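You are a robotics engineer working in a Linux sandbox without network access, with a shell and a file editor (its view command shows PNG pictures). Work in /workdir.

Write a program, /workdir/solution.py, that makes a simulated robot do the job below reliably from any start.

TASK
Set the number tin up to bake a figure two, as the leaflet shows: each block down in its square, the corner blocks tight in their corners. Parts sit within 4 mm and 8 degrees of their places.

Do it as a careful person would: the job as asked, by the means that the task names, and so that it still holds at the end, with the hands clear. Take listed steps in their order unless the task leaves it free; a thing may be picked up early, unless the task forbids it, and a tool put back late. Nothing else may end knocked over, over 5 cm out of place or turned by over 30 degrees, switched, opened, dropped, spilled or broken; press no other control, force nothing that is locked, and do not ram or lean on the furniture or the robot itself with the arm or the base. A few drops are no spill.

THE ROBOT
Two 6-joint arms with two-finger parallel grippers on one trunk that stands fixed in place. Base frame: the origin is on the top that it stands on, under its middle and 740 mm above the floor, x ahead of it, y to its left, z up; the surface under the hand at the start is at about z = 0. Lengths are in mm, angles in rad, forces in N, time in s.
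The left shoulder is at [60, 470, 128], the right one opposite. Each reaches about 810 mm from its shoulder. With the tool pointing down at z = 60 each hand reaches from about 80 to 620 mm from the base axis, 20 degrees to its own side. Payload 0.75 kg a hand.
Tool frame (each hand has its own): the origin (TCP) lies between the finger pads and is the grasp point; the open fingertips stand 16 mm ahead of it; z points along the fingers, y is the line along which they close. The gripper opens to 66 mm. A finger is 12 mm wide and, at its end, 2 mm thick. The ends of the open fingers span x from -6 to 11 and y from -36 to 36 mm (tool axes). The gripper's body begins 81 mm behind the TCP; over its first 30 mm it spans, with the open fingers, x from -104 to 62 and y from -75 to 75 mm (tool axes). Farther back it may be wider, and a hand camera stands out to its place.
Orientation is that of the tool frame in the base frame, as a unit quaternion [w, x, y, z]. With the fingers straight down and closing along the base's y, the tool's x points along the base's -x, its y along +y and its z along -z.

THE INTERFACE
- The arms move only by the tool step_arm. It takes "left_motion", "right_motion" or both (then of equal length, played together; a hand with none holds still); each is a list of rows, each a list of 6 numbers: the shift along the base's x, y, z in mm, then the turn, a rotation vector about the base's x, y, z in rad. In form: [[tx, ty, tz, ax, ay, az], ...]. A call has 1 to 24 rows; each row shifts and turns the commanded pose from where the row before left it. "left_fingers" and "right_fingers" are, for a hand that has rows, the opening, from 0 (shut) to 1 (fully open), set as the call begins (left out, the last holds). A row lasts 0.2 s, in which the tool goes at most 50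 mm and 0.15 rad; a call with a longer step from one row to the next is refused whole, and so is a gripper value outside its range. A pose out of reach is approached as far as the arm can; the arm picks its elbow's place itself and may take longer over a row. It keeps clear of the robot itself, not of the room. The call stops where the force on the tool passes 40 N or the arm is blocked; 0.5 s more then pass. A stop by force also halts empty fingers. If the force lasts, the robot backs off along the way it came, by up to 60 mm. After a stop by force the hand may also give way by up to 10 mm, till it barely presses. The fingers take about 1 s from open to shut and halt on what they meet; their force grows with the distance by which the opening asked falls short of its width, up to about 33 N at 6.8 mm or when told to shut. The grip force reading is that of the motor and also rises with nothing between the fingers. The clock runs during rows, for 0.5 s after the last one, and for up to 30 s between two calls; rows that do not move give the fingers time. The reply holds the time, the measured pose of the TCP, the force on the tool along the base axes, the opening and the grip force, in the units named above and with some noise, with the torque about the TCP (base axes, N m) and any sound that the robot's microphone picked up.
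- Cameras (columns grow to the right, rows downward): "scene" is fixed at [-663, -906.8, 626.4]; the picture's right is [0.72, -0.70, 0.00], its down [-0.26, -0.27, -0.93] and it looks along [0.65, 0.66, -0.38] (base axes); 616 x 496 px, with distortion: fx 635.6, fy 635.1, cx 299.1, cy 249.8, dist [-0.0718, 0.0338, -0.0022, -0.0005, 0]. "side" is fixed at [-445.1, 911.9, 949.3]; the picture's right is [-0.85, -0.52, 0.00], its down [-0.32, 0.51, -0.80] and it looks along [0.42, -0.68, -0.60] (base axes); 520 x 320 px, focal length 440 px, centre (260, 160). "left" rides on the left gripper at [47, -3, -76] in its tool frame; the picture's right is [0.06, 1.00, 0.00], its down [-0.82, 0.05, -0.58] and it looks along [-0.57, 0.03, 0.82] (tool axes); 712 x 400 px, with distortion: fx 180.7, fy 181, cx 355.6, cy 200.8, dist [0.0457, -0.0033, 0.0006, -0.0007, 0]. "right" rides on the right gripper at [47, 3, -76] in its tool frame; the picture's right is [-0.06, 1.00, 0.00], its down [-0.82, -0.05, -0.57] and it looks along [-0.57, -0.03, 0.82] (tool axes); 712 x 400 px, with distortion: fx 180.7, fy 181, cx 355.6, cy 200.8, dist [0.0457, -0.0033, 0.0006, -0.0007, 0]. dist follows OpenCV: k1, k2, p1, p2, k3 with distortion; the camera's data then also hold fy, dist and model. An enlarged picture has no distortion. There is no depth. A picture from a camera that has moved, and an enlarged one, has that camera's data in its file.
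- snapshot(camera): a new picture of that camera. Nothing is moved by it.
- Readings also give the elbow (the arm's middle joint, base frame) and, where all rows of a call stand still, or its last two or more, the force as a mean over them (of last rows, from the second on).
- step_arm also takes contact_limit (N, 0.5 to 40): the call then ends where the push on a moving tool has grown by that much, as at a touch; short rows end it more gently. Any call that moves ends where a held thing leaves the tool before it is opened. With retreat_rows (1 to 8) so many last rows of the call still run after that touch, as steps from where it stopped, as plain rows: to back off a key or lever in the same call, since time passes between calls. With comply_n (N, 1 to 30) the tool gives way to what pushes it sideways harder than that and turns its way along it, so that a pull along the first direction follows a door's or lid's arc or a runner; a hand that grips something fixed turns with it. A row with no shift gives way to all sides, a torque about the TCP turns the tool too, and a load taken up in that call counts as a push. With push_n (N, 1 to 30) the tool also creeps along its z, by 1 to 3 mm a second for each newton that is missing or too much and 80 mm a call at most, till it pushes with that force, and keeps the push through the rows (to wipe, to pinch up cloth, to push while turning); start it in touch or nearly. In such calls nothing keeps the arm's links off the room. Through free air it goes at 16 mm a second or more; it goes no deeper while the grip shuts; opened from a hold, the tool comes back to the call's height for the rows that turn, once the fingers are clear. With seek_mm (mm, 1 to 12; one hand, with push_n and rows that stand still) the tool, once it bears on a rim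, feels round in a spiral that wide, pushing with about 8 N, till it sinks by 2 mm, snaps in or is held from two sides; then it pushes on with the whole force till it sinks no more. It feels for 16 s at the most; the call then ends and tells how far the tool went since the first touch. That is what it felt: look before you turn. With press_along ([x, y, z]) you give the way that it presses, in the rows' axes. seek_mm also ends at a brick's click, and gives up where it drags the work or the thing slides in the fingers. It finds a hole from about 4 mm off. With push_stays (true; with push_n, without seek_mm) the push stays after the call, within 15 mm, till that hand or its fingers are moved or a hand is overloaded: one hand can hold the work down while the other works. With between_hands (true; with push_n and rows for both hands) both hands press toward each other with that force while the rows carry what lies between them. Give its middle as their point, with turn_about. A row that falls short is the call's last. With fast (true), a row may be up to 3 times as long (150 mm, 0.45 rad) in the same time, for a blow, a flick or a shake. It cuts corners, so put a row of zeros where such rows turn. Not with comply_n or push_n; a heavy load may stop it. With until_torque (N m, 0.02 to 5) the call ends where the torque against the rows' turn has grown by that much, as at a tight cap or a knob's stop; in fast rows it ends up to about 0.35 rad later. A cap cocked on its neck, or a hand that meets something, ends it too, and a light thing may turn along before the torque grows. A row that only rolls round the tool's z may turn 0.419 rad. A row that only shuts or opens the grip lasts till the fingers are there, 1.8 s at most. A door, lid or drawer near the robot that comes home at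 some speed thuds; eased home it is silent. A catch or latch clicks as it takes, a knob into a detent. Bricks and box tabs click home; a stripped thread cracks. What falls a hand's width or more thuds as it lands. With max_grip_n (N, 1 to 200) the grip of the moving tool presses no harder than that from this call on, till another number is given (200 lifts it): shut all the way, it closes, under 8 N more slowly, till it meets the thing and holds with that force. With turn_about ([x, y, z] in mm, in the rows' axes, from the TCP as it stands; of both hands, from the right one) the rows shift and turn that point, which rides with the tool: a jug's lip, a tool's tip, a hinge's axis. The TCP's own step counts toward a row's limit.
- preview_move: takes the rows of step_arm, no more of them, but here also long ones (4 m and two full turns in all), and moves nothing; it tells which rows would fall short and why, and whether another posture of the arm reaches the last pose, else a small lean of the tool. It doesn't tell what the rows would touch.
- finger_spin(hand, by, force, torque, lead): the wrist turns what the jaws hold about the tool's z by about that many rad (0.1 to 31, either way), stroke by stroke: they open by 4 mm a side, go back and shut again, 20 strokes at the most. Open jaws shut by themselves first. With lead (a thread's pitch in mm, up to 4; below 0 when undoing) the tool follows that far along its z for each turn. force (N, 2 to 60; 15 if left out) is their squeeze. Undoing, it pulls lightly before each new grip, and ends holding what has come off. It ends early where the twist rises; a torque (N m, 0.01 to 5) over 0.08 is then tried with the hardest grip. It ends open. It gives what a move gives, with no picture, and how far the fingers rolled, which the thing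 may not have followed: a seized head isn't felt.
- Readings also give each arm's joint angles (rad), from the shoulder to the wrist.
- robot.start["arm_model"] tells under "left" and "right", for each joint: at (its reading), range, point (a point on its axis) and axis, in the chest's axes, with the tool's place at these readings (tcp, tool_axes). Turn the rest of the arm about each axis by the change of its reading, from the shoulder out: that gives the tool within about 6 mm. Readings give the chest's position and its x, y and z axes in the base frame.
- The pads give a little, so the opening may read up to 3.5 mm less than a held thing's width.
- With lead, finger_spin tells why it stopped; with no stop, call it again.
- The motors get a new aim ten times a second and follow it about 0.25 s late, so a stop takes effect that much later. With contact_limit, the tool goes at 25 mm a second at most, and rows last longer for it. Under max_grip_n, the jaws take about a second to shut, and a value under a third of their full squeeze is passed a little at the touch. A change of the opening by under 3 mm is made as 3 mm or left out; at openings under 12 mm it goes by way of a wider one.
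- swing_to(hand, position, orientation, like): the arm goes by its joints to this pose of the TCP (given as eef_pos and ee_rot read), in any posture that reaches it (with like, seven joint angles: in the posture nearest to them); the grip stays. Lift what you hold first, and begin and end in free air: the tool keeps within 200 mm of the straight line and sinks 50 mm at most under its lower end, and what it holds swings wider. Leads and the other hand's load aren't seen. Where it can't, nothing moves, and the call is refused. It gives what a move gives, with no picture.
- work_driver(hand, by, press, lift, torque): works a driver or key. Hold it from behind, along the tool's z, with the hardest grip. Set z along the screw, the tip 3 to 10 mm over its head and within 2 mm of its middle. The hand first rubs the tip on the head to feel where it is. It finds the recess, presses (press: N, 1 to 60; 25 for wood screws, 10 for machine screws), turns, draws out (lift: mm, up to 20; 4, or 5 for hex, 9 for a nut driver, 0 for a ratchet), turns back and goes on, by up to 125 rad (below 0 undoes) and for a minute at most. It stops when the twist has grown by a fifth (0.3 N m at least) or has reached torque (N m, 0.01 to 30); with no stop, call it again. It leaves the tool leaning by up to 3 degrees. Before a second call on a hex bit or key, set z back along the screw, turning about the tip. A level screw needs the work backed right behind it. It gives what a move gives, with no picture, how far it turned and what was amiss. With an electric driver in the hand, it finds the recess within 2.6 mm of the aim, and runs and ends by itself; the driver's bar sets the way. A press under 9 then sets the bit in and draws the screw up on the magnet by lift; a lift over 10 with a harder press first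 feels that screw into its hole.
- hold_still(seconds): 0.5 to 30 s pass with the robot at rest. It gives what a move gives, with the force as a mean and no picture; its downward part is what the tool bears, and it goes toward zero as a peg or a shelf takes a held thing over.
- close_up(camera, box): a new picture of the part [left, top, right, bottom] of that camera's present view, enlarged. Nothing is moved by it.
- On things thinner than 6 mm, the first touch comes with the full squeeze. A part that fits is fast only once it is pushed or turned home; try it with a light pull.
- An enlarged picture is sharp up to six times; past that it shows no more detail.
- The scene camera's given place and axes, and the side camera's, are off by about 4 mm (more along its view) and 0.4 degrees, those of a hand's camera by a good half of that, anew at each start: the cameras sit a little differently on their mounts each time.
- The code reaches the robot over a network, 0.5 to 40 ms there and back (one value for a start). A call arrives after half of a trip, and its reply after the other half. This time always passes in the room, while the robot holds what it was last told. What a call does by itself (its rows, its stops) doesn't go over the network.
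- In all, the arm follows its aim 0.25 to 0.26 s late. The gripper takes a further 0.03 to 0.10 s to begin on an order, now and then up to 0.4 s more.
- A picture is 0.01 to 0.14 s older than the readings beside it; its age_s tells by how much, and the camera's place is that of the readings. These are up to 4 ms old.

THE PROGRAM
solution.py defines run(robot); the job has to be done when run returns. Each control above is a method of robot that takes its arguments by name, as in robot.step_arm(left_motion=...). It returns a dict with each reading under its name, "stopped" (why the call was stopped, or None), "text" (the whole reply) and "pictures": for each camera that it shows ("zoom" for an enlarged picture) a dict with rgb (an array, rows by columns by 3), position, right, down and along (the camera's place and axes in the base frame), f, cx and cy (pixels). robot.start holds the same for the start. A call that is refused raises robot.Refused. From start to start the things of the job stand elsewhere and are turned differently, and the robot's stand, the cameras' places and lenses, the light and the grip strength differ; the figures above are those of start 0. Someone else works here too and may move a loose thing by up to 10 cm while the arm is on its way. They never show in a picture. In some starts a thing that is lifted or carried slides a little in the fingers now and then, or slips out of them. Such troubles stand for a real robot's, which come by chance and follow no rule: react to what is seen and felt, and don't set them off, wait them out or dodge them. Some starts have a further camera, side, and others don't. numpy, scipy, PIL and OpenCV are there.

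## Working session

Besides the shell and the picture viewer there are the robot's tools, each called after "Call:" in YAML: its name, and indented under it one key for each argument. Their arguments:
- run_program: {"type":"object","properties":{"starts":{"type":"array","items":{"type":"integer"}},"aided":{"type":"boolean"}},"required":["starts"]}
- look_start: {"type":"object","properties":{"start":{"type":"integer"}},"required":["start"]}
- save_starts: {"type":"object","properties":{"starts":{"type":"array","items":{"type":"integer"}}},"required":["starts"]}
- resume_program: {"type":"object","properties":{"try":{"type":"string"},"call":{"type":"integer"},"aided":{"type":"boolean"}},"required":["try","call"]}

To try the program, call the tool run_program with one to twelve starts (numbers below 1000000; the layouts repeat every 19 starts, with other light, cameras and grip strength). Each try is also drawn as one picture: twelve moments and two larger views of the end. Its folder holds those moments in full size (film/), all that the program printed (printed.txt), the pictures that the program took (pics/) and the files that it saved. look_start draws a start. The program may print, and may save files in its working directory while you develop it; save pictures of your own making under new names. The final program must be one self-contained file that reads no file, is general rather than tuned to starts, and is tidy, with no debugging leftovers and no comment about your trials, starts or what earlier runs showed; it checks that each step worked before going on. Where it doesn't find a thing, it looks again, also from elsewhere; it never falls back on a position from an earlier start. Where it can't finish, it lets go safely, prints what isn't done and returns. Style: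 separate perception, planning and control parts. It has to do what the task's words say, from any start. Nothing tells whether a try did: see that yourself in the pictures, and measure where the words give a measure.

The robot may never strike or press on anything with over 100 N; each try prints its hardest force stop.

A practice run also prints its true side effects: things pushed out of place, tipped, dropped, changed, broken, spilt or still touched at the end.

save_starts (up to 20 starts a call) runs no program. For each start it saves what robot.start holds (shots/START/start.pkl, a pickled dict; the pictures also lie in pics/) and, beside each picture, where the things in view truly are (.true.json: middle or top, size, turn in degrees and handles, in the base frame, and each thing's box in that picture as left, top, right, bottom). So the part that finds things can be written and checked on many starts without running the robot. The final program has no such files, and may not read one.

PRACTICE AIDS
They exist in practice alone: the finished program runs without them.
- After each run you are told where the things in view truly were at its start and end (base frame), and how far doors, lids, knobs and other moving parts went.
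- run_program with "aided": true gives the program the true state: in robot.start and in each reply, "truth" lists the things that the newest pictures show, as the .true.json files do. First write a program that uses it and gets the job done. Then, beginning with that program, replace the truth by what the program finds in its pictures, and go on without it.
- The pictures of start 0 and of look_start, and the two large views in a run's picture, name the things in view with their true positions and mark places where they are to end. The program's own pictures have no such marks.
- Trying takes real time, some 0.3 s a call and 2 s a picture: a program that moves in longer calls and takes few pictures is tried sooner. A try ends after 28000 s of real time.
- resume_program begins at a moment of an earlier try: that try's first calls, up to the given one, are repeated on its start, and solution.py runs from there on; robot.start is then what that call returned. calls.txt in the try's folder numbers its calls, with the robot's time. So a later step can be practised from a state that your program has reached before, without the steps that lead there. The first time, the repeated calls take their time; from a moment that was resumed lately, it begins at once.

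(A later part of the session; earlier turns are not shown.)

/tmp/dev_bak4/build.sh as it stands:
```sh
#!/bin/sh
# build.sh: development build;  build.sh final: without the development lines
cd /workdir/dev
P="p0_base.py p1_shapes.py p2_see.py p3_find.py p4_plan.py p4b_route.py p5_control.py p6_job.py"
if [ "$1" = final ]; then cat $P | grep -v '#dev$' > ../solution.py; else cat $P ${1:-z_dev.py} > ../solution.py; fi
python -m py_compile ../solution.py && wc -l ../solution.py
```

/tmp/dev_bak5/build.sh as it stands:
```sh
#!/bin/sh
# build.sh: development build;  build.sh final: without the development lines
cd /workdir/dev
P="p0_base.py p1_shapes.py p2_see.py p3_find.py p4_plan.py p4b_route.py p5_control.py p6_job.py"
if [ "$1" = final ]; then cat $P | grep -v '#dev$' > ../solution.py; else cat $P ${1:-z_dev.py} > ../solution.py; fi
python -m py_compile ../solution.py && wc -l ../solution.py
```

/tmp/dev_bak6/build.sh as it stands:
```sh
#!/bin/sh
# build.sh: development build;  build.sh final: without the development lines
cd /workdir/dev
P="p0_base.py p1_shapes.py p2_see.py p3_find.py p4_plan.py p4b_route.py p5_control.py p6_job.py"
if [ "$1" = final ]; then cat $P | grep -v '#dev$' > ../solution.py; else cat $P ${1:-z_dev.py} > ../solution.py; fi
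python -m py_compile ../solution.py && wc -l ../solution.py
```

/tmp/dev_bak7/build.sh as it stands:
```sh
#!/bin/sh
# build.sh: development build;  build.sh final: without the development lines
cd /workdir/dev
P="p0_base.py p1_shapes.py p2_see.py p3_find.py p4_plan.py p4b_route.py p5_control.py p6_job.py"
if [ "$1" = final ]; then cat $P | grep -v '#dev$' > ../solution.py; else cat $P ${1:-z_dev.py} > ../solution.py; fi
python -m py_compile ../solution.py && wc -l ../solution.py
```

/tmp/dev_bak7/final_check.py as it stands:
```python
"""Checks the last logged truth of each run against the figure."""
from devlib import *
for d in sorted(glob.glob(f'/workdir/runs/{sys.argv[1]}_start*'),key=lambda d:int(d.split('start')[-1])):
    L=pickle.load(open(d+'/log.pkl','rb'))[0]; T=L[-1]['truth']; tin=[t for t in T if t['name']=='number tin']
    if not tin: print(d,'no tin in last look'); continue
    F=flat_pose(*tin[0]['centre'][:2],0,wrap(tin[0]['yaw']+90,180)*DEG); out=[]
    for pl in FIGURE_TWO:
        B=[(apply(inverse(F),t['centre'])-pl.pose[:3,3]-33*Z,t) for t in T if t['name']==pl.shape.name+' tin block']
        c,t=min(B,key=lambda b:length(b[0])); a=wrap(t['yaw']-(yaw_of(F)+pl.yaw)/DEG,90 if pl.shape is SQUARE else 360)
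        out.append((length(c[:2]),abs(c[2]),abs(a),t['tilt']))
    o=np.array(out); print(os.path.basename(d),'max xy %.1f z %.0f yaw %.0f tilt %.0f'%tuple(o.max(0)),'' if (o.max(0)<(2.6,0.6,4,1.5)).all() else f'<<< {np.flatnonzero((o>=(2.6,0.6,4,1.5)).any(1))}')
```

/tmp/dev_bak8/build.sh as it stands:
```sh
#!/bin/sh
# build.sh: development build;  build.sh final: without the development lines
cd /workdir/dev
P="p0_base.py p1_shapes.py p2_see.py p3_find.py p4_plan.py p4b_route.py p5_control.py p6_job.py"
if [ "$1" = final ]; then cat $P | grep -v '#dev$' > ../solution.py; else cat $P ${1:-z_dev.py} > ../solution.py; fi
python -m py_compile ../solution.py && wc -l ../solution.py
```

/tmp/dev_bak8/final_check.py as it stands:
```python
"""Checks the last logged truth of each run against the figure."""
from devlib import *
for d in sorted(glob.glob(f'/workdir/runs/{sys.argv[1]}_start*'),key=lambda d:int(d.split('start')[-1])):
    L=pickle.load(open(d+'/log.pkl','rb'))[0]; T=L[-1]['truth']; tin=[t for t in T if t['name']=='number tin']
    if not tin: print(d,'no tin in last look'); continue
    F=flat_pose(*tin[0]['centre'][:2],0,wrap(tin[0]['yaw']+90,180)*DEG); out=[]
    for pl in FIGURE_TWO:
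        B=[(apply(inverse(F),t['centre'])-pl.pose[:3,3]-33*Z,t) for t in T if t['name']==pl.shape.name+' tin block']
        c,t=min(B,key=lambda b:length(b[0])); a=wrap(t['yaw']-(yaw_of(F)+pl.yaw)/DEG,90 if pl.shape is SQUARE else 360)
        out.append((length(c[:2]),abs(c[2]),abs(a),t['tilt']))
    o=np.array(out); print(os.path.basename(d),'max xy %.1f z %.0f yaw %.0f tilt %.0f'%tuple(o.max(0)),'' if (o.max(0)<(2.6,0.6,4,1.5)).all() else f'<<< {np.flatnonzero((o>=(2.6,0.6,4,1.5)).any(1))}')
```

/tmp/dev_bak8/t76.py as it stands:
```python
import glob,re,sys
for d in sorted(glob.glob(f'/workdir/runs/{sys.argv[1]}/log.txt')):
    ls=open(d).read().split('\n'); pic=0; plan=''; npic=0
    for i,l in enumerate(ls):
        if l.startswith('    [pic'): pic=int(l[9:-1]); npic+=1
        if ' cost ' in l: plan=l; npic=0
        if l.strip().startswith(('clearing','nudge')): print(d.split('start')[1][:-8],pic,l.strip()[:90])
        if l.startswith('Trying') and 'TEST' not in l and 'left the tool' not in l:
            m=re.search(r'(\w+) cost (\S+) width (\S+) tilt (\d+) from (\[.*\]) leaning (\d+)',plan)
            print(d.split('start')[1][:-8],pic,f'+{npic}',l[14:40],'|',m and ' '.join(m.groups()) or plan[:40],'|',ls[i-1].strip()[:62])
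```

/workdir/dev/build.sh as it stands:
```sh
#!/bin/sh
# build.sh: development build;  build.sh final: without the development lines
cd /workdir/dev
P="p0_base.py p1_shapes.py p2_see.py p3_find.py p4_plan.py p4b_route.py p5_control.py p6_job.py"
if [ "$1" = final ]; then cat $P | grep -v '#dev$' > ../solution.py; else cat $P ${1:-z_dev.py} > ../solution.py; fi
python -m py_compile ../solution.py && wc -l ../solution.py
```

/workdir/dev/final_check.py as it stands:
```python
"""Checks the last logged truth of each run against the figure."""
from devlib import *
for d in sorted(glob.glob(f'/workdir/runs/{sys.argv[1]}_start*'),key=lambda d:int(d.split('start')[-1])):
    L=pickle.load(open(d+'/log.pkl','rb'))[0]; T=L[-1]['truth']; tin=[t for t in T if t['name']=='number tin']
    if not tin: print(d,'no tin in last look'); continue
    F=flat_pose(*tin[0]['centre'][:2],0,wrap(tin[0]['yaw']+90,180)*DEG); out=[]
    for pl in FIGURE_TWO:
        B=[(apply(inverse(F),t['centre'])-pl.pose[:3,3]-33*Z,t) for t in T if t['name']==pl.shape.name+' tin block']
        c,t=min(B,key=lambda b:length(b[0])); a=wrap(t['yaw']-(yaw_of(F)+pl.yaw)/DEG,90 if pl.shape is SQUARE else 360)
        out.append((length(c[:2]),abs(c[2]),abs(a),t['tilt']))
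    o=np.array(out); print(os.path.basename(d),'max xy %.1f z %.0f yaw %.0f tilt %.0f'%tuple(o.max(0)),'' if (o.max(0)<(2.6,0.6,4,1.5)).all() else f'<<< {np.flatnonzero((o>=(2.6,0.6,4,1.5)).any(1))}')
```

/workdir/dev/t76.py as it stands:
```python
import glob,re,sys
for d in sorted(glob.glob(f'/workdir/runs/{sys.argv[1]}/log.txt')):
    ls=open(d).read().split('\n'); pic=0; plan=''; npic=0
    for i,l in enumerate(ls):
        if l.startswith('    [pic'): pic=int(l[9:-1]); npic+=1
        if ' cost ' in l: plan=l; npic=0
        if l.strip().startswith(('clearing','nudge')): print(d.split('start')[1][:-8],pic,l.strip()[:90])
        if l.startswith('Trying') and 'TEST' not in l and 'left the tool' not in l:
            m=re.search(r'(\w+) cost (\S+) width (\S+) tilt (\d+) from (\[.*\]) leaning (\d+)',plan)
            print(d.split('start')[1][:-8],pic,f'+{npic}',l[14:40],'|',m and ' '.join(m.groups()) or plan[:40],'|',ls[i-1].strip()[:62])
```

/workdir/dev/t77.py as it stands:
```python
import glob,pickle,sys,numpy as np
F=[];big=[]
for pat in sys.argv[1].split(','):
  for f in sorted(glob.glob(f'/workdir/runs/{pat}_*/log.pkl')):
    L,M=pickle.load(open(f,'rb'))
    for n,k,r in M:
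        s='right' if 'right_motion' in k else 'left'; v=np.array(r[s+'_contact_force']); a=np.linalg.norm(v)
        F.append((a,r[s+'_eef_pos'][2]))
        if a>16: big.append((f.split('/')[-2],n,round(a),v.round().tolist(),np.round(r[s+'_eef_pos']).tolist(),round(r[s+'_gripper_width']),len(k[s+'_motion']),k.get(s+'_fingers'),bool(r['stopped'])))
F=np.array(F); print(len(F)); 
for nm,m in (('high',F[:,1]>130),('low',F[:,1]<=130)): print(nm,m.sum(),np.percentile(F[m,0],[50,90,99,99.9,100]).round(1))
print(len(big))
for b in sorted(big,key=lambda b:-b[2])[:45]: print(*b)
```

View /tmp/v.png

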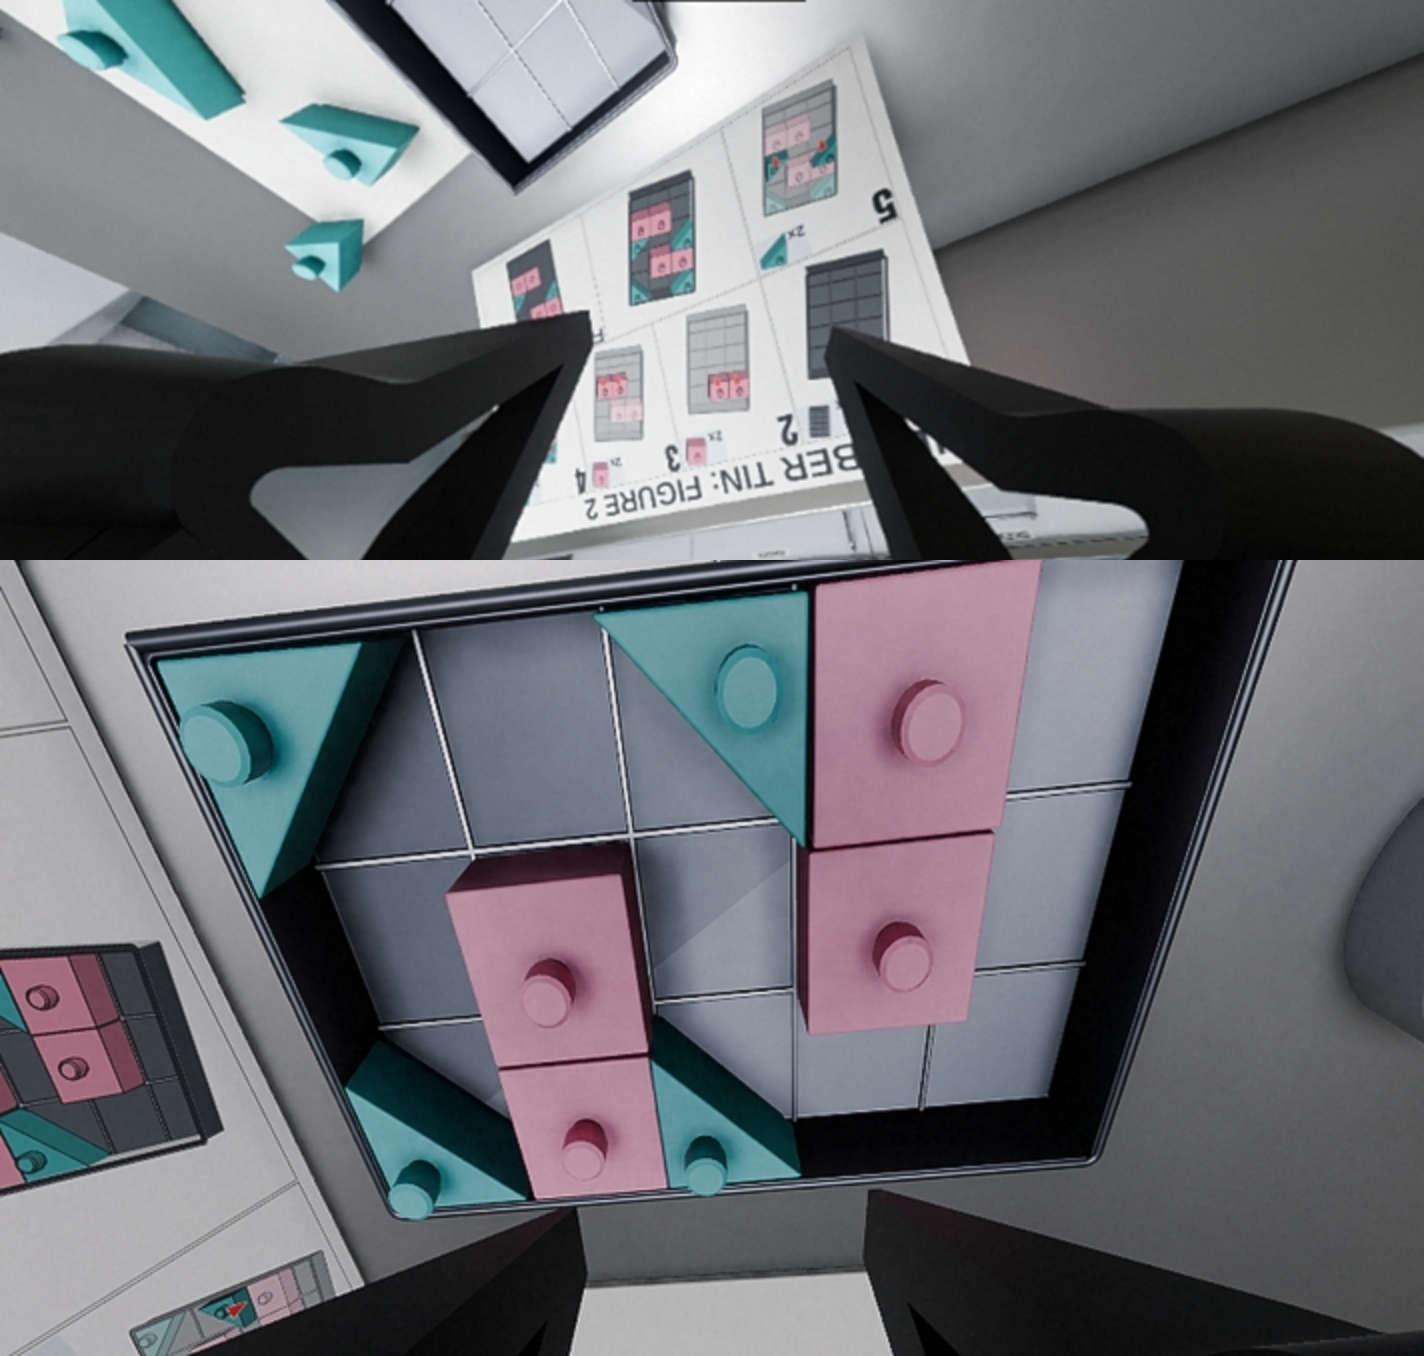

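```bash
cd /workdir/dev; ./build.sh; df -h /workdir | tail -1; python -c "
print([(s,s%19) for s in range(7000,7040) if s%19 in (0,1,2,5,6,9,14)])"
```

```text
2432 ../solution.py
/dev/vda        252G   10G   72G  13% /
[(7001, 9), (7006, 14), (7011, 0), (7012, 1), (7013, 2), (7016, 5), (7017, 6), (7020, 9), (7025, 14), (7030, 0), (7031, 1), (7032, 2), (7035, 5), (7036, 6), (7039, 9)]
```

Call:
run_program:
  starts: [6010,7001,7006,7011,7012,7013,7016,7017,7020,7025,7032,7036]
  aided: true

```text
start 6010: the program ran to its end; ended at 556 s after 352 calls; force stops 0; side effects: none; picture: runs/031_start6010/film.png
truly, at the start (base frame, mm): number tin middle [201.0, -17.0, 25.0], turned -88.0 degrees; square tin block middle [199.0, 315.0, 41.0], turned 4.0 degrees; square tin block middle [138.0, 154.0, 41.0], turned -61.0 degrees; square tin block middle [304.0, 235.0, 41.0], turned 39.0 degrees; square tin block middle [266.0, 137.0, 41.0], turned -106.0 degrees; corner tin block middle [182.0, -207.0, 41.0], turned -90.0 degrees; corner tin block middle [203.0, -398.0, 25.0], turned 19.0 degrees; corner tin block middle [275.0, -181.0, 41.0], turned -39.0 degrees; corner tin block middle [351.0, -330.0, 37.0], turned 0.0 degrees; number tin leaflet middle [476.0, -39.0, 133.0], turned -96.0 degrees; corner block board middle [230.0, -255.0, 4.0], turned -90.0 degrees; square block board middle [236.0, 218.0, 4.0], turned -92.0 degrees
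truly, at the end (base frame, mm): number tin middle [201.0, -17.0, 25.0], turned -88.0 degrees; square tin block middle [149.0, -19.0, 37.0], turned -88.0 degrees; square tin block middle [252.0, -16.0, 37.0], turned -178.0 degrees; square tin block middle [151.0, -71.0, 37.0], turned 2.0 degrees; square tin block middle [251.0, 37.0, 37.0], turned 92.0 degrees; corner tin block middle [303.0, 40.0, 37.0], turned -178.0 degrees; corner tin block middle [202.0, -68.0, 37.0], turned 3.0 degrees; corner tin block middle [308.0, -65.0, 37.0], turned 92.0 degrees; corner tin block middle [199.0, 35.0, 37.0], turned -178.0 degrees; corner block board middle [230.0, -255.0, 4.0], turned -90.0 degrees; square block board middle [236.0, 218.0, 4.0], turned -92.0 degrees
Trying again: the corner is no longer where it was.
Trying again: the corner is no longer where it was.
calls 352 looks 126 real s 1165

start 7001: the program ran to its end; ended at 641 s after 381 calls; force stops 0; side effects: none; picture: runs/031_start7001/film.png
truly, at the start (base frame, mm): number tin middle [306.0, 28.0, 25.0], turned -93.0 degrees; square tin block middle [300.0, 329.0, 41.0], turned -88.0 degrees; square tin block middle [257.0, 238.0, 41.0], turned -84.0 degrees; square tin block middle [423.0, 291.0, 41.0], turned 77.0 degrees; square tin block middle [371.0, 217.0, 41.0], turned -94.0 degrees; corner tin block middle [201.0, -91.0, 25.0], turned -118.0 degrees; corner tin block middle [232.0, -328.0, 33.0], turned -66.0 degrees; corner tin block middle [317.0, -209.0, 41.0], turned -102.0 degrees; corner tin block middle [402.0, -289.0, 41.0], turned -16.0 degrees; corner block board middle [324.0, -207.0, 4.0], turned -110.0 degrees; square block board middle [326.0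, 268.0, 4.0], turned -94.0 degrees; number tin leaflet middle [576.0, -22.0, 133.0], turned -89.0 degrees
truly, at the end (base frame, mm): number tin middle [306.0, 28.0, 25.0], turned -93.0 degrees; square tin block middle [361.0, 78.0, 37.0], turned -3.0 degrees; square tin block middle [254.0, 30.0, 37.0], turned 178.0 degrees; square tin block middle [252.0, -21.0, 37.0], turned -2.0 degrees; square tin block middle [358.0, 26.0, 37.0], turned 177.0 degrees; corner tin block middle [310.0, 80.0, 37.0], turned 177.0 degrees; corner tin block middle [304.0, -24.0, 37.0], turned -2.0 degrees; corner tin block middle [409.0, -29.0, 37.0], turned 87.0 degrees; corner tin block middle [413.0, 75.0, 37.0], turned 177.0 degrees; square block board middle [326.0, 268.0, 4.0], turned -94.0 degrees; corner block board middle [324.0, -207.0, 4.0], turned -110.0 degrees
Trying again: the square is no longer where it was.
Trying again: the top left corner does not sit right.
Trying again: a move was stopped: stopped in row 6 (right hand): the held thing left the tool; the commanded pose is now the measured one.
Trying again: the corner is no longer where it was.
calls 381 looks 133 real s 1373

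start 7006: the program ran to its end; ended at 663 s after 423 calls; force stops 0; side effects: none; picture: runs/031_start7006/film.png
truly, at the start (base frame, mm): number tin middle [301.0, 26.0, 25.0], turned -86.0 degrees; square tin block middle [307.0, 298.0, 41.0], turned -16.0 degrees; square tin block middle [241.0, 210.0, 41.0], turned -52.0 degrees; square tin block middle [439.0, 324.0, 38.0], turned 160.0 degrees; square tin block middle [433.0, 199.0, 39.0], turned 104.0 degrees; corner tin block middle [285.0, -192.0, 41.0], turned -13.0 degrees; corner tin block middle [198.0, -353.0, 0.0], turned 149.0 degrees; corner tin block middle [475.0, -138.0, 25.0], turned 138.0 degrees; corner tin block middle [378.0, -253.0, 41.0], turned -175.0 degrees; corner block board middle [330.0, -205.0, 4.0], turned -90.0 degrees; square block board middle [323.0, 247.0, 4.0], turned -90.0 degrees; number tin leaflet middle [592.0, 58.0, 133.0], turned -88.0 degrees
truly, at the end (base frame, mm): number tin middle [301.0, 26.0, 25.0], turned -86.0 degrees; square tin block middle [354.0, 29.0, 37.0], turned -86.0 degrees; square tin block middle [350.0, 82.0, 37.0], turned 94.0 degrees; square tin block middle [253.0, -30.0, 37.0], turned 94.0 degrees; square tin block middle [250.0, 22.0, 37.0], turned 94.0 degrees; corner tin block middle [403.0, 85.0, 37.0], turned -176.0 degrees; corner tin block middle [299.0, 78.0, 37.0], turned -176.0 degrees; corner tin block middle [305.0, -27.0, 37.0], turned 4.0 degrees; corner tin block middle [409.0, -19.0, 37.0], turned 94.0 degrees; square block board middle [323.0, 247.0, 4.0], turned -90.0 degrees; corner block board middle [330.0, -205.0, 4.0], turned -90.0 degrees
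Trying again: a move was stopped: stopped in row 6 (left hand): the held thing left the tool; the commanded pose is now the measured one.
calls 423 looks 145 real s 1304

start 7011: the program ran to its end; ended at 656 s after 381 calls; force stops 0; side effects: none; picture: runs/031_start7011/film.png
truly, at the start (base frame, mm): number tin middle [273.0, 36.0, 25.0], turned -88.0 degrees; square tin block middle [285.0, 339.0, 41.0], turned -168.0 degrees; square tin block middle [167.0, 225.0, 37.0], turned 2.0 degrees; square tin block middle [369.0, 359.0, 41.0], turned 12.0 degrees; square tin block middle [261.0, 237.0, 41.0], turned 22.0 degrees; corner tin block middle [296.0, -211.0, 41.0], turned 158.0 degrees; corner tin block middle [23.0, -262.0, 33.0], turned -135.0 degrees; corner tin block middle [360.0, -81.0, 4.0], turned 12.0 degrees; corner tin block middle [400.0, -296.0, 41.0], turned -25.0 degrees; square block board middle [282.0, 263.0, 4.0], turned -88.0 degrees; corner block board middle [336.0, -215.0, 4.0], turned -91.0 degrees; number tin leaflet middle [550.0, 4.0, 133.0], turned -90.0 degrees
truly, at the end (base frame, mm): number tin middle [273.0, 36.0, 25.0], turned -88.0 degrees; square tin block middle [223.0, -17.0, 37.0], turned -178.0 degrees; square tin block middle [221.0, 35.0, 37.0], turned 91.0 degrees; square tin block middle [325.0, 38.0, 37.0], turned -179.0 degrees; square tin block middle [324.0, 90.0, 37.0], turned -179.0 degrees; corner tin block middle [377.0, 91.0, 37.0], turned -178.0 degrees; corner tin block middle [273.0, 89.0, 37.0], turned -178.0 degrees; corner tin block middle [274.0, -16.0, 37.0], turned 2.0 degrees; corner tin block middle [379.0, -14.0, 37.0], turned 92.0 degrees; square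 block board middle [282.0, 263.0, 4.0], turned -88.0 degrees; corner block board middle [336.0, -215.0, 4.0], turned -91.0 degrees
Trying again: a move was stopped: stopped in row 7 (left hand): the held thing left the tool; the commanded pose is now the measured one.
Trying again: a move was stopped: stopped in row 7 (right hand): the held thing left the tool; the commanded pose is now the measured one.
Trying again: a move was stopped: stopped in row 5 (right hand): the held thing left the tool; the commanded pose is now the measured one.
calls 381 looks 138 real s 1281

start 7012: the program ran to its end; ended at 493 s after 340 calls; force stops 0; side effects: none; picture: runs/031_start7012/film.png
truly, at the start (base frame, mm): number tin middle [281.0, 73.0, 25.0], turned 84.0 degrees; square tin block middle [217.0, 396.0, 39.0], turned 40.0 degrees; square tin block middle [282.0, 257.0, 41.0], turned -97.0 degrees; square tin block middle [321.0, 362.0, 41.0], turned 103.0 degrees; square tin block middle [355.0, 281.0, 41.0], turned 6.0 degrees; corner tin block middle [224.0, -106.0, 38.0], turned -146.0 degrees; corner tin block middle [133.0, -275.0, 33.0], turned 163.0 degrees; corner tin block middle [430.0, -145.0, 41.0], turned 82.0 degrees; corner tin block middle [429.0, -296.0, 25.0], turned -19.0 degrees; corner block board middle [350.0, -153.0, 4.0], turned -81.0 degrees; square block board middle [330.0, 305.0, 4.0], turned -90.0 degrees; number tin leaflet middle [599.0, 129.0, 133.0], turned -92.0 degrees
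truly, at the end (base frame, mm): number tin middle [281.0, 73.0, 25.0], turned 84.0 degrees; square tin block middle [230.0, 79.0, 37.0], turned -97.0 degrees; square tin block middle [332.0, 68.0, 37.0], turned -96.0 degrees; square tin block middle [224.0, 26.0, 37.0], turned -6.0 degrees; square tin block middle [338.0, 119.0, 37.0], turned -6.0 degrees; corner tin block middle [391.0, 114.0, 37.0], turned 174.0 degrees; corner tin block middle [288.0, 125.0, 37.0], turned 174.0 degrees; corner tin block middle [380.0, 11.0, 37.0], turned 84.0 degrees; corner tin block middle [275.0, 22.0, 37.0], turned -6.0 degrees; square block board middle [330.0, 305.0, 4.0], turned -90.0 degrees; corner block board middle [350.0, -153.0, 4.0], turned -81.0 degrees
calls 340 looks 123 real s 1103

start 7013: the program ran to its end; ended at 618 s after 375 calls; force stops 0; side effects: none; picture: runs/031_start7013/film.png
truly, at the start (base frame, mm): number tin middle [257.0, 63.0, 25.0], turned -93.0 degrees; square tin block middle [229.0, 398.0, 41.0], turned -126.0 degrees; square tin block middle [196.0, 241.0, 41.0], turned -69.0 degrees; square tin block middle [339.0, 414.0, 41.0], turned 115.0 degrees; square tin block middle [313.0, 225.0, 41.0], turned 71.0 degrees; corner tin block middle [287.0, -116.0, 41.0], turned 51.0 degrees; corner tin block middle [212.0, -243.0, 41.0], turned 172.0 degrees; corner tin block middle [412.0, -105.0, 0.0], turned -72.0 degrees; corner tin block middle [351.0, -267.0, 41.0], turned -111.0 degrees; square block board middle [282.0, 321.0, 4.0], turned -88.0 degrees; corner block board middle [274.0, -169.0, 4.0], turned -85.0 degrees; number tin leaflet middle [557.0, 86.0, 133.0], turned -90.0 degrees
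truly, at the end (base frame, mm): number tin middle [257.0, 63.0, 25.0], turned -93.0 degrees; square tin block middle [205.0, 65.0, 37.0], turned 177.0 degrees; square tin block middle [202.0, 13.0, 37.0], turned -93.0 degrees; square tin block middle [312.0, 113.0, 37.0], turned -93.0 degrees; square tin block middle [309.0, 60.0, 37.0], turned 178.0 degrees; corner tin block middle [363.0, 111.0, 37.0], turned 177.0 degrees; corner tin block middle [359.0, 5.0, 37.0], turned 87.0 degrees; corner tin block middle [254.0, 11.0, 37.0], turned -1.0 degrees; corner tin block middle [260.0, 114.0, 37.0], turned 177.0 degrees; square block board middle [282.0, 321.0, 4.0], turned -88.0 degrees; corner block board middle [274.0, -169.0, 4.0], turned -85.0 degrees
Trying again: the lower middle square does not sit right.
calls 375 looks 137 real s 1404

start 7016: the program ran to its end; ended at 658 s after 419 calls; force stops 0; side effects: none; picture: runs/031_start7016/film.png
truly, at the start (base frame, mm): number tin middle [273.0, 38.0, 25.0], turned 88.0 degrees; square tin block middle [269.0, 345.0, 41.0], turned 44.0 degrees; square tin block middle [177.0, 184.0, 41.0], turned 61.0 degrees; square tin block middle [396.0, 277.0, 38.0], turned -85.0 degrees; square tin block middle [387.0, 185.0, 39.0], turned -158.0 degrees; corner tin block middle [282.0, -96.0, 41.0], turned -21.0 degrees; corner tin block middle [153.0, -329.0, 0.0], turned 119.0 degrees; corner tin block middle [423.0, -152.0, 27.0], turned 159.0 degrees; corner tin block middle [351.0, -215.0, 41.0], turned 20.0 degrees; number tin leaflet middle [539.0, 16.0, 133.0], turned -86.0 degrees; square block board middle [279.0, 252.0, 4.0], turned -92.0 degrees; corner block board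 middle [279.0, -199.0, 4.0], turned -88.0 degrees
truly, at the end (base frame, mm): number tin middle [273.0, 38.0, 25.0], turned 88.0 degrees; square tin block middle [327.0, 89.0, 37.0], turned -2.0 degrees; square tin block middle [219.0, -13.0, 37.0], turned 88.0 degrees; square tin block middle [325.0, 37.0, 37.0], turned -93.0 degrees; square tin block middle [221.0, 39.0, 37.0], turned 88.0 degrees; corner tin block middle [379.0, 86.0, 37.0], turned 178.0 degrees; corner tin block middle [271.0, -15.0, 37.0], turned -1.0 degrees; corner tin block middle [276.0, 91.0, 37.0], turned 178.0 degrees; corner tin block middle [376.0, -18.0, 37.0], turned 88.0 degrees; square block board middle [279.0, 252.0, 4.0], turned -92.0 degrees; corner block board middle [279.0, -199.0, 4.0], turned -88.0 degrees
calls 419 looks 138 real s 1348

start 7017: the program ran to its end; ended at 506 s after 323 calls; force stops 0; side effects: none; picture: runs/031_start7017/film.png
truly, at the start (base frame, mm): number tin middle [201.0, -17.0, 25.0], turned -88.0 degrees; square tin block middle [199.0, 315.0, 41.0], turned 4.0 degrees; square tin block middle [138.0, 154.0, 41.0], turned -61.0 degrees; square tin block middle [304.0, 235.0, 41.0], turned 39.0 degrees; square tin block middle [266.0, 137.0, 41.0], turned -106.0 degrees; corner tin block middle [182.0, -207.0, 41.0], turned -90.0 degrees; corner tin block middle [203.0, -398.0, 25.0], turned 19.0 degrees; corner tin block middle [275.0, -181.0, 41.0], turned -39.0 degrees; corner tin block middle [351.0, -330.0, 37.0], turned 0.0 degrees; number tin leaflet middle [476.0, -39.0, 133.0], turned -96.0 degrees; square block board middle [236.0, 218.0, 4.0], turned -92.0 degrees; corner block board middle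 [230.0, -255.0, 4.0], turned -90.0 degrees
truly, at the end (base frame, mm): number tin middle [201.0, -17.0, 25.0], turned -88.0 degrees; square tin block middle [149.0, -19.0, 37.0], turned 2.0 degrees; square tin block middle [253.0, -14.0, 37.0], turned 92.0 degrees; square tin block middle [151.0, -71.0, 37.0], turned -178.0 degrees; square tin block middle [251.0, 38.0, 37.0], turned 92.0 degrees; corner tin block middle [304.0, 40.0, 37.0], turned -178.0 degrees; corner tin block middle [202.0, -70.0, 37.0], turned 2.0 degrees; corner tin block middle [199.0, 36.0, 37.0], turned -177.0 degrees; corner tin block middle [307.0, -65.0, 37.0], turned 93.0 degrees; corner block board middle [230.0, -255.0, 4.0], turned -90.0 degrees; square block board middle [236.0, 218.0, 4.0], turned -92.0 degrees
Trying again: the corner is no longer where it was.
calls 323 looks 117 real s 1086

start 7020: the program ran to its end; ended at 495 s after 318 calls; force stops 0; side effects: none; picture: runs/031_start7020/film.png
truly, at the start (base frame, mm): number tin middle [306.0, 28.0, 25.0], turned -93.0 degrees; square tin block middle [300.0, 329.0, 41.0], turned -88.0 degrees; square tin block middle [257.0, 238.0, 41.0], turned -84.0 degrees; square tin block middle [423.0, 291.0, 41.0], turned 77.0 degrees; square tin block middle [371.0, 217.0, 41.0], turned -94.0 degrees; corner tin block middle [201.0, -91.0, 25.0], turned -118.0 degrees; corner tin block middle [232.0, -328.0, 33.0], turned -66.0 degrees; corner tin block middle [317.0, -209.0, 41.0], turned -102.0 degrees; corner tin block middle [402.0, -289.0, 41.0], turned -16.0 degrees; square block board middle [326.0, 268.0, 4.0], turned -94.0 degrees; corner block board middle [324.0, -207.0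, 4.0], turned -110.0 degrees; number tin leaflet middle [576.0, -22.0, 133.0], turned -89.0 degrees
truly, at the end (base frame, mm): number tin middle [306.0, 28.0, 25.0], turned -93.0 degrees; square tin block middle [254.0, 32.0, 37.0], turned -93.0 degrees; square tin block middle [361.0, 78.0, 37.0], turned 87.0 degrees; square tin block middle [358.0, 27.0, 37.0], turned -3.0 degrees; square tin block middle [252.0, -21.0, 37.0], turned -92.0 degrees; corner tin block middle [303.0, -24.0, 37.0], turned -2.0 degrees; corner tin block middle [309.0, 81.0, 37.0], turned 178.0 degrees; corner tin block middle [409.0, -28.0, 37.0], turned 87.0 degrees; corner tin block middle [413.0, 76.0, 37.0], turned 178.0 degrees; square block board middle [326.0, 268.0, 4.0], turned -94.0 degrees; corner block board middle [324.0, -207.0, 4.0], turned -110.0 degrees
calls 318 looks 113 real s 1073

start 7025: the program ran to its end; ended at 733 s after 465 calls; force stops 0; side effects: none; picture: runs/031_start7025/film.png
truly, at the start (base frame, mm): number tin middle [301.0, 26.0, 25.0], turned -86.0 degrees; square tin block middle [307.0, 298.0, 41.0], turned -16.0 degrees; square tin block middle [241.0, 210.0, 41.0], turned -52.0 degrees; square tin block middle [439.0, 324.0, 38.0], turned 160.0 degrees; square tin block middle [433.0, 199.0, 39.0], turned 104.0 degrees; corner tin block middle [285.0, -192.0, 41.0], turned -13.0 degrees; corner tin block middle [198.0, -353.0, 0.0], turned 149.0 degrees; corner tin block middle [475.0, -138.0, 25.0], turned 138.0 degrees; corner tin block middle [378.0, -253.0, 41.0], turned -175.0 degrees; corner block board middle [330.0, -205.0, 4.0], turned -90.0 degrees; square block board middle [323.0, 247.0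, 4.0], turned -90.0 degrees; number tin leaflet middle [592.0, 58.0, 133.0], turned -88.0 degrees
truly, at the end (base frame, mm): number tin middle [301.0, 26.0, 25.0], turned -86.0 degrees; square tin block middle [350.0, 82.0, 37.0], turned 4.0 degrees; square tin block middle [353.0, 29.0, 37.0], turned -86.0 degrees; square tin block middle [253.0, -30.0, 37.0], turned 94.0 degrees; square tin block middle [250.0, 22.0, 37.0], turned -86.0 degrees; corner tin block middle [403.0, 84.0, 37.0], turned -176.0 degrees; corner tin block middle [299.0, 79.0, 37.0], turned -176.0 degrees; corner tin block middle [304.0, -27.0, 37.0], turned 4.0 degrees; corner tin block middle [409.0, -20.0, 37.0], turned 93.0 degrees; square block board middle [323.0, 247.0, 4.0], turned -90.0 degrees; corner block board middle [330.0, -205.0, 4.0], turned -90.0 degrees
Trying again: a move was stopped: stopped in row 7 (left hand): the held thing left the tool; the commanded pose is now the measured one.
Trying again: a move was stopped: stopped in row 7 (left hand): the held thing left the tool; the commanded pose is now the measured one.
calls 465 looks 155 real s 1486

start 7032: the program ran to its end; ended at 804 s after 514 calls; force stops 0; side effects: none; picture: runs/031_start7032/film.png
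truly, at the start (base frame, mm): number tin middle [257.0, 63.0, 25.0], turned -93.0 degrees; square tin block middle [229.0, 398.0, 41.0], turned -126.0 degrees; square tin block middle [196.0, 241.0, 41.0], turned -69.0 degrees; square tin block middle [339.0, 414.0, 41.0], turned 115.0 degrees; square tin block middle [313.0, 225.0, 41.0], turned 71.0 degrees; corner tin block middle [287.0, -116.0, 41.0], turned 51.0 degrees; corner tin block middle [212.0, -243.0, 41.0], turned 172.0 degrees; corner tin block middle [412.0, -105.0, 0.0], turned -72.0 degrees; corner tin block middle [351.0, -267.0, 41.0], turned -111.0 degrees; corner block board middle [274.0, -169.0, 4.0], turned -85.0 degrees; square block board middle [282.0, 321.0, 4.0], turned -88.0 degrees; number tin leaflet middle [557.0, 86.0, 133.0], turned -90.0 degrees
truly, at the end (base frame, mm): number tin middle [257.0, 63.0, 25.0], turned -93.0 degrees; square tin block middle [206.0, 65.0, 37.0], turned 177.0 degrees; square tin block middle [309.0, 60.0, 37.0], turned -3.0 degrees; square tin block middle [203.0, 13.0, 37.0], turned -3.0 degrees; square tin block middle [311.0, 112.0, 37.0], turned -93.0 degrees; corner tin block middle [364.0, 110.0, 37.0], turned 176.0 degrees; corner tin block middle [359.0, 6.0, 37.0], turned 87.0 degrees; corner tin block middle [260.0, 116.0, 37.0], turned 177.0 degrees; corner tin block middle [255.0, 10.0, 37.0], turned -3.0 degrees; square block board middle [282.0, 321.0, 4.0], turned -88.0 degrees; corner block board middle [274.0, -169.0, 4.0], turned -85.0 degrees
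Trying again: a move was stopped: stopped in row 8 (left hand): the held thing left the tool; the commanded pose is now the measured one.
Trying again: the lower middle square does not sit right.
Trying again: a move was stopped: stopped in row 7 (right hand): the held thing left the tool; the commanded pose is now the measured one.
calls 514 looks 175 real s 1578

start 7036: the program ran to its end; ended at 479 s after 321 calls; force stops 0; side effects: none; picture: runs/031_start7036/film.png
truly, at the start (base frame, mm): number tin middle [201.0, -17.0, 25.0], turned -88.0 degrees; square tin block middle [199.0, 315.0, 41.0], turned 4.0 degrees; square tin block middle [138.0, 154.0, 41.0], turned -61.0 degrees; square tin block middle [304.0, 235.0, 41.0], turned 39.0 degrees; square tin block middle [266.0, 137.0, 41.0], turned -106.0 degrees; corner tin block middle [182.0, -207.0, 41.0], turned -90.0 degrees; corner tin block middle [203.0, -398.0, 25.0], turned 19.0 degrees; corner tin block middle [275.0, -181.0, 41.0], turned -39.0 degrees; corner tin block middle [351.0, -330.0, 37.0], turned 0.0 degrees; number tin leaflet middle [476.0, -39.0, 133.0], turned -96.0 degrees; square block board middle [236.0, 218.0, 4.0], turned -92.0 degrees; corner block board middle [230.0, -255.0, 4.0], turned -90.0 degrees
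truly, at the end (base frame, mm): number tin middle [201.0, -17.0, 25.0], turned -88.0 degrees; square tin block middle [149.0, -19.0, 37.0], turned -88.0 degrees; square tin block middle [251.0, 37.0, 37.0], turned 93.0 degrees; square tin block middle [151.0, -71.0, 37.0], turned 2.0 degrees; square tin block middle [253.0, -14.0, 37.0], turned 2.0 degrees; corner tin block middle [303.0, 40.0, 37.0], turned -178.0 degrees; corner tin block middle [202.0, -70.0, 37.0], turned 2.0 degrees; corner tin block middle [308.0, -66.0, 37.0], turned 92.0 degrees; corner tin block middle [198.0, 36.0, 37.0], turned -177.0 degrees; corner block board middle [230.0, -255.0, 4.0], turned -90.0 degrees; square block board middle [236.0, 218.0, 4.0], turned -92.0 degrees
calls 321 looks 115 real s 1040
```

```bash
cd /workdir/dev; python final_check.py 031; python t76.py '031_*'; python t77.py 031 | head -8
```

```text
031_start6010 max xy 1.4 z 0 yaw 1 tilt 0 
031_start7001 max xy 1.9 z 0 yaw 1 tilt 0 
031_start7006 max xy 1.9 z 0 yaw 0 tilt 0 
031_start7011 max xy 2.1 z 0 yaw 1 tilt 0 
031_start7012 max xy 1.6 z 0 yaw 1 tilt 0 
031_start7013 max xy 1.6 z 0 yaw 2 tilt 0 
031_start7016 max xy 1.6 z 0 yaw 1 tilt 0 
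031_start7017 max xy 1.7 z 0 yaw 1 tilt 0 
031_start7020 max xy 2.3 z 0 yaw 1 tilt 0 
031_start7025 max xy 2.2 z 0 yaw 1 tilt 0 
031_start7032 max xy 1.3 z 0 yaw 1 tilt 0 
031_start7036 max xy 1.6 z 0 yaw 1 tilt 0 
6010 280 +1 the corner is no longer wh | right 19.3 15.0 45 [ 183. -220.   24.] 90 | corner at [ 183. -220.   24.] worth -1.45 moved [ 3.7  4.  -0.
6010 288 +1 the corner is no longer wh | right 21.1 15.0 45 [ 178. -225.   22.] 91 | corner at [ 178. -225.   22.] worth -1.73 moved [ 9.1 14.  -5.
7001 105 +2 the square is no longer wh | left 0.2 15.0 0 [254. 249.  38.] 2 | square at [263. 242.  34.] worth -2.88 moved [0. 0. 0.] [0. 0.
7001 173 +14 the top left corner does n | right 14.5 15.0 30 [ 395. -297.   33.] 2 | tin hits 53 support 0.62 moved [ 0.8 -0.2 -0.2] [-0.4  0.4 -0.
7001 309 +1 the corner is no longer wh | right 21.9 15.0 60 [ 163. -299.   13.] 94 | unseen corner [ 163. -299.   13.] tilt 94 shown 1.00 again Fal
7013 140 +11 the lower middle square do | left 1.8 15.0 15 [223. 389.  29.] 4 | seat lower middle square: [ 0.5 -1.1  0.2] [-2.3 -0.4 -0.7]
7017 178 +2 the corner is no longer wh | right 3.4 15.0 0 [ 262. -191.   34.] 1 | corner at [ 263. -186.   35.] worth -2.83 moved [-6.7 -9.3 -0.
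7032 148 +11 the lower middle square do | left 1.8 15.0 15 [232. 394.  32.] 1 | seat lower middle square: [ 0.6 -0.6  0.9] [-1.9 -0.  -0. ]
2997
high 936 [ 4.7  8.6 11.2 12.3 12.5]
low 2061 [ 3.1  8.6 14.2 25.2 33. ]
16
031_start7032 316 33 [-7.0, -6.0, 32.0] [227.0, -333.0, 41.0] 43 3 None False
031_start7025 296 28 [-2.0, -7.0, 27.0] [143.0, -222.0, 44.0] 43 3 None False
031_start7036 254 25 [-0.0, -1.0, 25.0] [176.0, -225.0, 58.0] 43 3 None False
031_start7006 292 23 [-3.0, -6.0, 22.0] [142.0, -226.0, 44.0] 43 3 None False
```

```bash
cd /workdir; for s in 7013 7032 7001; do f=runs/031_start$s/log.txt; n=$(grep -n "does not sit right" $f | head -1 | cut -d: -f1); echo "== $s"; sed -n "$((n-34)),$((n+22))p" $f | grep -v worths | cut -c1-130; done
```

```text
== 7013
      held worth 0.81 moved [-0.  -0.4  0.1] [-0.1 -0.4  0.4]
      tin hits 324 support 1.00 moved [-2.7  3.7 -1.9] [ 0.2  0.2 -0.3]
   z 98: off aim [ 1.9 -2.5 -0.5] [ 0.1  0.  -0.2]
    [pic 125]
      held worth 0.82 moved [-0.1  0.  -0.1] [-0.1 -0.1 -0.1]
      tin hits 275 support 0.99 moved [-0.4 -0.   0.2] [-0.   0.1  0.1]
   z 60: off aim [ 0.6 -0.5  0.2] [-0.4 -0.2  0.2]
    [pic 127]
      held worth 0.76 moved [-0.   0.7 -0.1] [-0.2 -0.2 -0.1]
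      tin hits 200 support 1.00 moved [ 0.3  0.1 -0.2] [-0.   0.   0.2]
   z 16: off aim [ 0.6 -1.3  2.2] [-0.6 -0.2  0.2]
    [pic 129]
      held worth 0.83 moved [-0.2 -0.1 -0. ] [-0.3 -0.1 -0. ]
      tin hits 194 support 0.98 moved [-0.3  0.3 -0.1] [-0.1  0.  -0. ]
   z 10: off aim [-0.9  1.7 -1.3] [ 0.1 -0.2 -0.1]
   settled [ 0.6 -0.1  0.6]
   pressed [ 1.  -1.1 -0.6]
    [pic 135]
      held worth 0.82 moved [ 0.6 -0.  -0.2] [0.2 0.2 0.2]
      tin hits 167 support 0.98 moved [ 0.4 -0.1 -0. ] [-0. -0.  0.]
   z 4: off aim [ 0.8 -0.3 -1.7] [ 0.4  0.1 -0.1]
    [pic 138]
      tin hits 164 support 0.99 moved [-0.1 -0.   0.1] [-0.  0.  0.]
      seat lower middle square: [-0.   0.8 -0.1] [-0.1 -0.1 -0.5]
    [pic 140]
      tin hits 238 support 1.00 moved [-0.4 -0.   0.1] [ 0.1 -0.1 -0.1]
      seat lower middle square: [ 0.5 -1.1  0.2] [-2.3 -0.4 -0.7]
Trying again: the lower middle square does not sit right.
    [pic 143]
      tin hits 462 support 1.00 moved [ 1.1 -2.7 -1.2] [-0.1  0.3 -0. ]
      seat upper left square: [-0.5  0.6 -0.1] [ 0.  -0.1 -0.2]
      seat upper middle square: [-0.5  0.2  0.7] [ 0.7  0.6 -0. ]
      seat lower right square: [-0.2 -0.5 -0. ] [-0.  -0.2 -0.3]
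      square at [199.  58.  30.] worth 0.93 moved [-0.3  1.1  1.6] [0.8 0.5 0.4]
    [pic 145]
      tin hits 257 support 1.00 moved [-0.7 -0.4 -0.4] [-0.1  0.   0.2]
      seat lower middle square: [0.1 0.9 0.2] [-0.2  0.  -0.4]
top left corner: right cost 12.3 width 15.0 tilt 0 from [ 283. -133.   35.] leaning 0 
    [pic 149]
      corner at [ 283. -133.   35.] worth 0.45 moved [15.4 10.1 -3.5] [  7.1 -13.1  -0.7]
      corner at [ 345. -269.   35.] worth -0.46 moved [-2.6  1.2  1.1] [ 0.1 -0.2  0.4]
      unseen corner [ 283. -133.   35.] tilt 0 shown 1.00 again True
      unseen corner [ 223. -243.   36.] tilt 2 shown 0.21 again True
      unseen corner [ 345. -269.   35.] tilt 2 shown 0.84 again True
    [pic 151]
      corner at [ 291. -124.   36.] worth 0.92 moved [-0.8  0.6  0. ] [0.2 0.  0.5]
== 7032
      held worth 0.69 moved [-0.4  0.5  0.5] [ 0.1 -0.4 -0.5]
      tin hits 231 support 1.00 moved [ 1.  0. -1.] [0.3 0.  0. ]
   z 98: off aim [ 1.3  1.4 -0.5] [-0.5 -0.2  0.5]
    [pic 133]
      held worth 0.71 moved [-0.1  0.3  0.3] [-0.2 -0.2 -0.2]
      tin hits 217 support 1.00 moved [ 0.1  0.3 -0.2] [-0.   0.   0.1]
   z 60: off aim [ 1.9 -2.5  1.8] [-0.2 -0.4  0.4]
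    [pic 136]
      held worth 0.76 moved [0.2 0.2 1. ] [-0.2  1.  -0.2]
      tin hits 175 support 1.00 moved [-0.   0.1  0.2] [-0.1 -0.   0.1]
   z 16: off aim [-0.3 -0.  -0.9] [1.  0.2 0.1]
    [pic 138]
      held worth 0.69 moved [0.3 0.1 0. ] [-0.  -0.1  0.1]
      tin hits 168 support 0.99 moved [ 0.   0.4 -0.1] [-0. -0.  0.]
   z 10: off aim [-0.9  0.9 -1.8] [0.  0.1 0.1]
   settled [-0.3  0.4  0.4]
   pressed [ 1.2 -0.5 -1.2]
    [pic 143]
      held worth 0.72 moved [-0.   0.2 -0. ] [-0.  -0.1 -0. ]
      tin hits 159 support 0.99 moved [ 0.1 -0.  -0.1] [-0. -0. -0.]
   z 4: off aim [ 1.2 -0.1 -1.3] [ 0.2 -0.1 -0.1]
    [pic 146]
      tin hits 155 support 1.00 moved [-0.  -0.   0.1] [ 0. -0. -0.]
      seat lower middle square: [ 0.6  0.7 -0. ] [-0.1  0.1  0. ]
    [pic 148]
      tin hits 204 support 0.99 moved [-0.2 -0.5  0.2] [ 0.1  0.1 -0.1]
      seat lower middle square: [ 0.6 -0.6  0.9] [-1.9 -0.  -0. ]
Trying again: the lower middle square does not sit right.
    [pic 151]
      tin hits 410 support 0.99 moved [-0.4  2.4 -1.1] [ 0.2  0.3 -0.3]
      seat upper left square: [-0.8 -0.6 -0.2] [ 0.  -0.2  0. ]
      seat upper middle square: [-0.6 -0.5 -0.2] [-0.2 -0.1 -0.9]
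      seat lower right square: [ 0.6 -0.2 -0. ] [-0.   0.1 -0.3]
      square at [200.  61.  31.] worth 0.87 moved [-0.3  0.1  0.8] [ 0.1  0.9 -0.1]
    [pic 153]
      tin hits 243 support 1.00 moved [-0.5  0.8 -0.4] [-0.   0.2  0.2]
      seat lower middle square: [ 1.3 -1.4  0.2] [-2.3 -0.5 -0.5]
lower middle square: reseat by left cost 0.3
    [pic 156]
      tin hits 268 support 0.98 moved [1.  0.1 0.2] [-0.  -0.   0.1]
      square at [202.  61.  30.] worth 0.92 moved [ 0.1 -0.7  0.1] [-0.9 -0.1  0.9]
      unseen corner [ 283. -131.   33.] tilt 4 shown 0.24 again True
    [pic 158]
      tin hits 183 support 0.95 moved [ 0.5  0.3 -0.2] [ 0.1 -0.2  0.1]
      square at [202.  61.  30.] worth 0.85 moved [-0.8  0.9 -0.1] [ 0.9  0.9 -0.5]
    [pic 160]
== 7001
      held worth 0.68 moved [ 0.1 -0.1  0.2] [ 0.3 -0.   0. ]
      tin hits 44 support 0.93 moved [0.3 0.6 0.1] [-0.3  0.  -0.1]
   z 60: off aim [-0.4 -0.7  1.4] [ 0.3 -0.5  0. ]
    [pic 158]
      held worth 0.69 moved [ 0.1  0.  -0.2] [-0.5 -0.1  0. ]
      tin hits 30 support 0.87 moved [ 0.4  0.7 -0.4] [-0.3 -0.3 -0.4]
   z 16: off aim [-2.1  2.3  1. ] [1.1 0.7 0.6]
    [pic 160]
      held worth 0.76 moved [-2.2 -0.4  2.5] [-0.3 -1.8 -1.6]
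      tin near hits 28 support 0.59 doubt 0.21
      tin hits 42 support 0.89 moved [-0.1 -2.8  7.1] [-4.8  0.8  0.4]
   z 13: off aim [ 1.   3.8 -5. ] [ 6.  -1.3  1.3]
    [pic 162]
      held worth 0.66 moved [-0.1  0.4  0.2] [-0.1  0.1  0.4]
      tin hits 47 support 0.86 moved [-1.   4.1 -6.6] [4.6 0.  0.2]
   z 10: off aim [ 1.3 -3.3  4.6] [-4.4 -0.2 -0.2]
   settled [-0.3  0.5  0.7]
   pressed [0.6 0.  1.8]
    [pic 168]
      held worth 0.79 moved [ 1.9  0.2 -1.7] [0.6 2.3 1. ]
      tin hits 46 support 0.91 moved [ 0.1 -0.3 -0.1] [ 0.2 -0.1 -0.4]
   z 4: off aim [ 0.9 -0.2  1.4] [-2.8 -0.  -0.7]
    [pic 171]
      tin near hits 39 support 0.84 doubt 0.00
      tin hits 45 support 0.96 moved [ 0.2 -0.6  0.1] [ 0.1 -0.7  0.1]
      seat top left corner: [ 0.5 -0.7 -0. ] [-0.   0.  -0.1]
    [pic 173]
      tin near hits 53 support 0.62 doubt 0.20
      tin hits 53 support 0.62 moved [ 0.8 -0.2 -0.2] [-0.4  0.4 -0. ]
Trying again: the top left corner does not sit right.
    [pic 177]
      tin hits 416 support 0.98 moved [ 1.2 -2.5 -2.5] [ 0.4  0.4 -0.5]
      seat upper left square: [-0.3  0.7 -0.1] [ 0.1 -0.1 -0. ]
      seat upper middle square: [-0.4  0.6 -0.1] [-0.1 -0.2 -0.5]
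      seat lower right square: [ 0.6  0.1 -0.1] [-0.   0.1 -0. ]
      seat lower middle square: [-0.  -0.2 -0.1] [ 0.2 -0.2  0.3]
      corner at [422.  80.  30.] worth 0.93 moved [-0.2 -0.  -0.4] [-0.2 -0.5 -0.2]
    [pic 179]
      tin near hits 69 support 0.51 doubt 0.74
      tin hits 144 support 0.99 moved [-2.6  5.1  4. ] [0.2 1.1 0.3]
      seat top left corner: [-0.  -0.3 -0.2] [ 0. -0.  0.]
top right corner: right cost 4.2 width 15.0 tilt 15 from [ 310. -194.   34.] leaning 1 
    [pic 183]
      corner at [ 310. -194.   34.] worth 0.90 moved [-4.3  0.7 -2.2] [-0.2 -0.7 -0.5]
    [pic 185]
      corner at [ 305. -194.   32.] worth 0.86 moved [-0.5  0.1 -1.5] [-0.   0.  -0.3]
    [pic 187]
```

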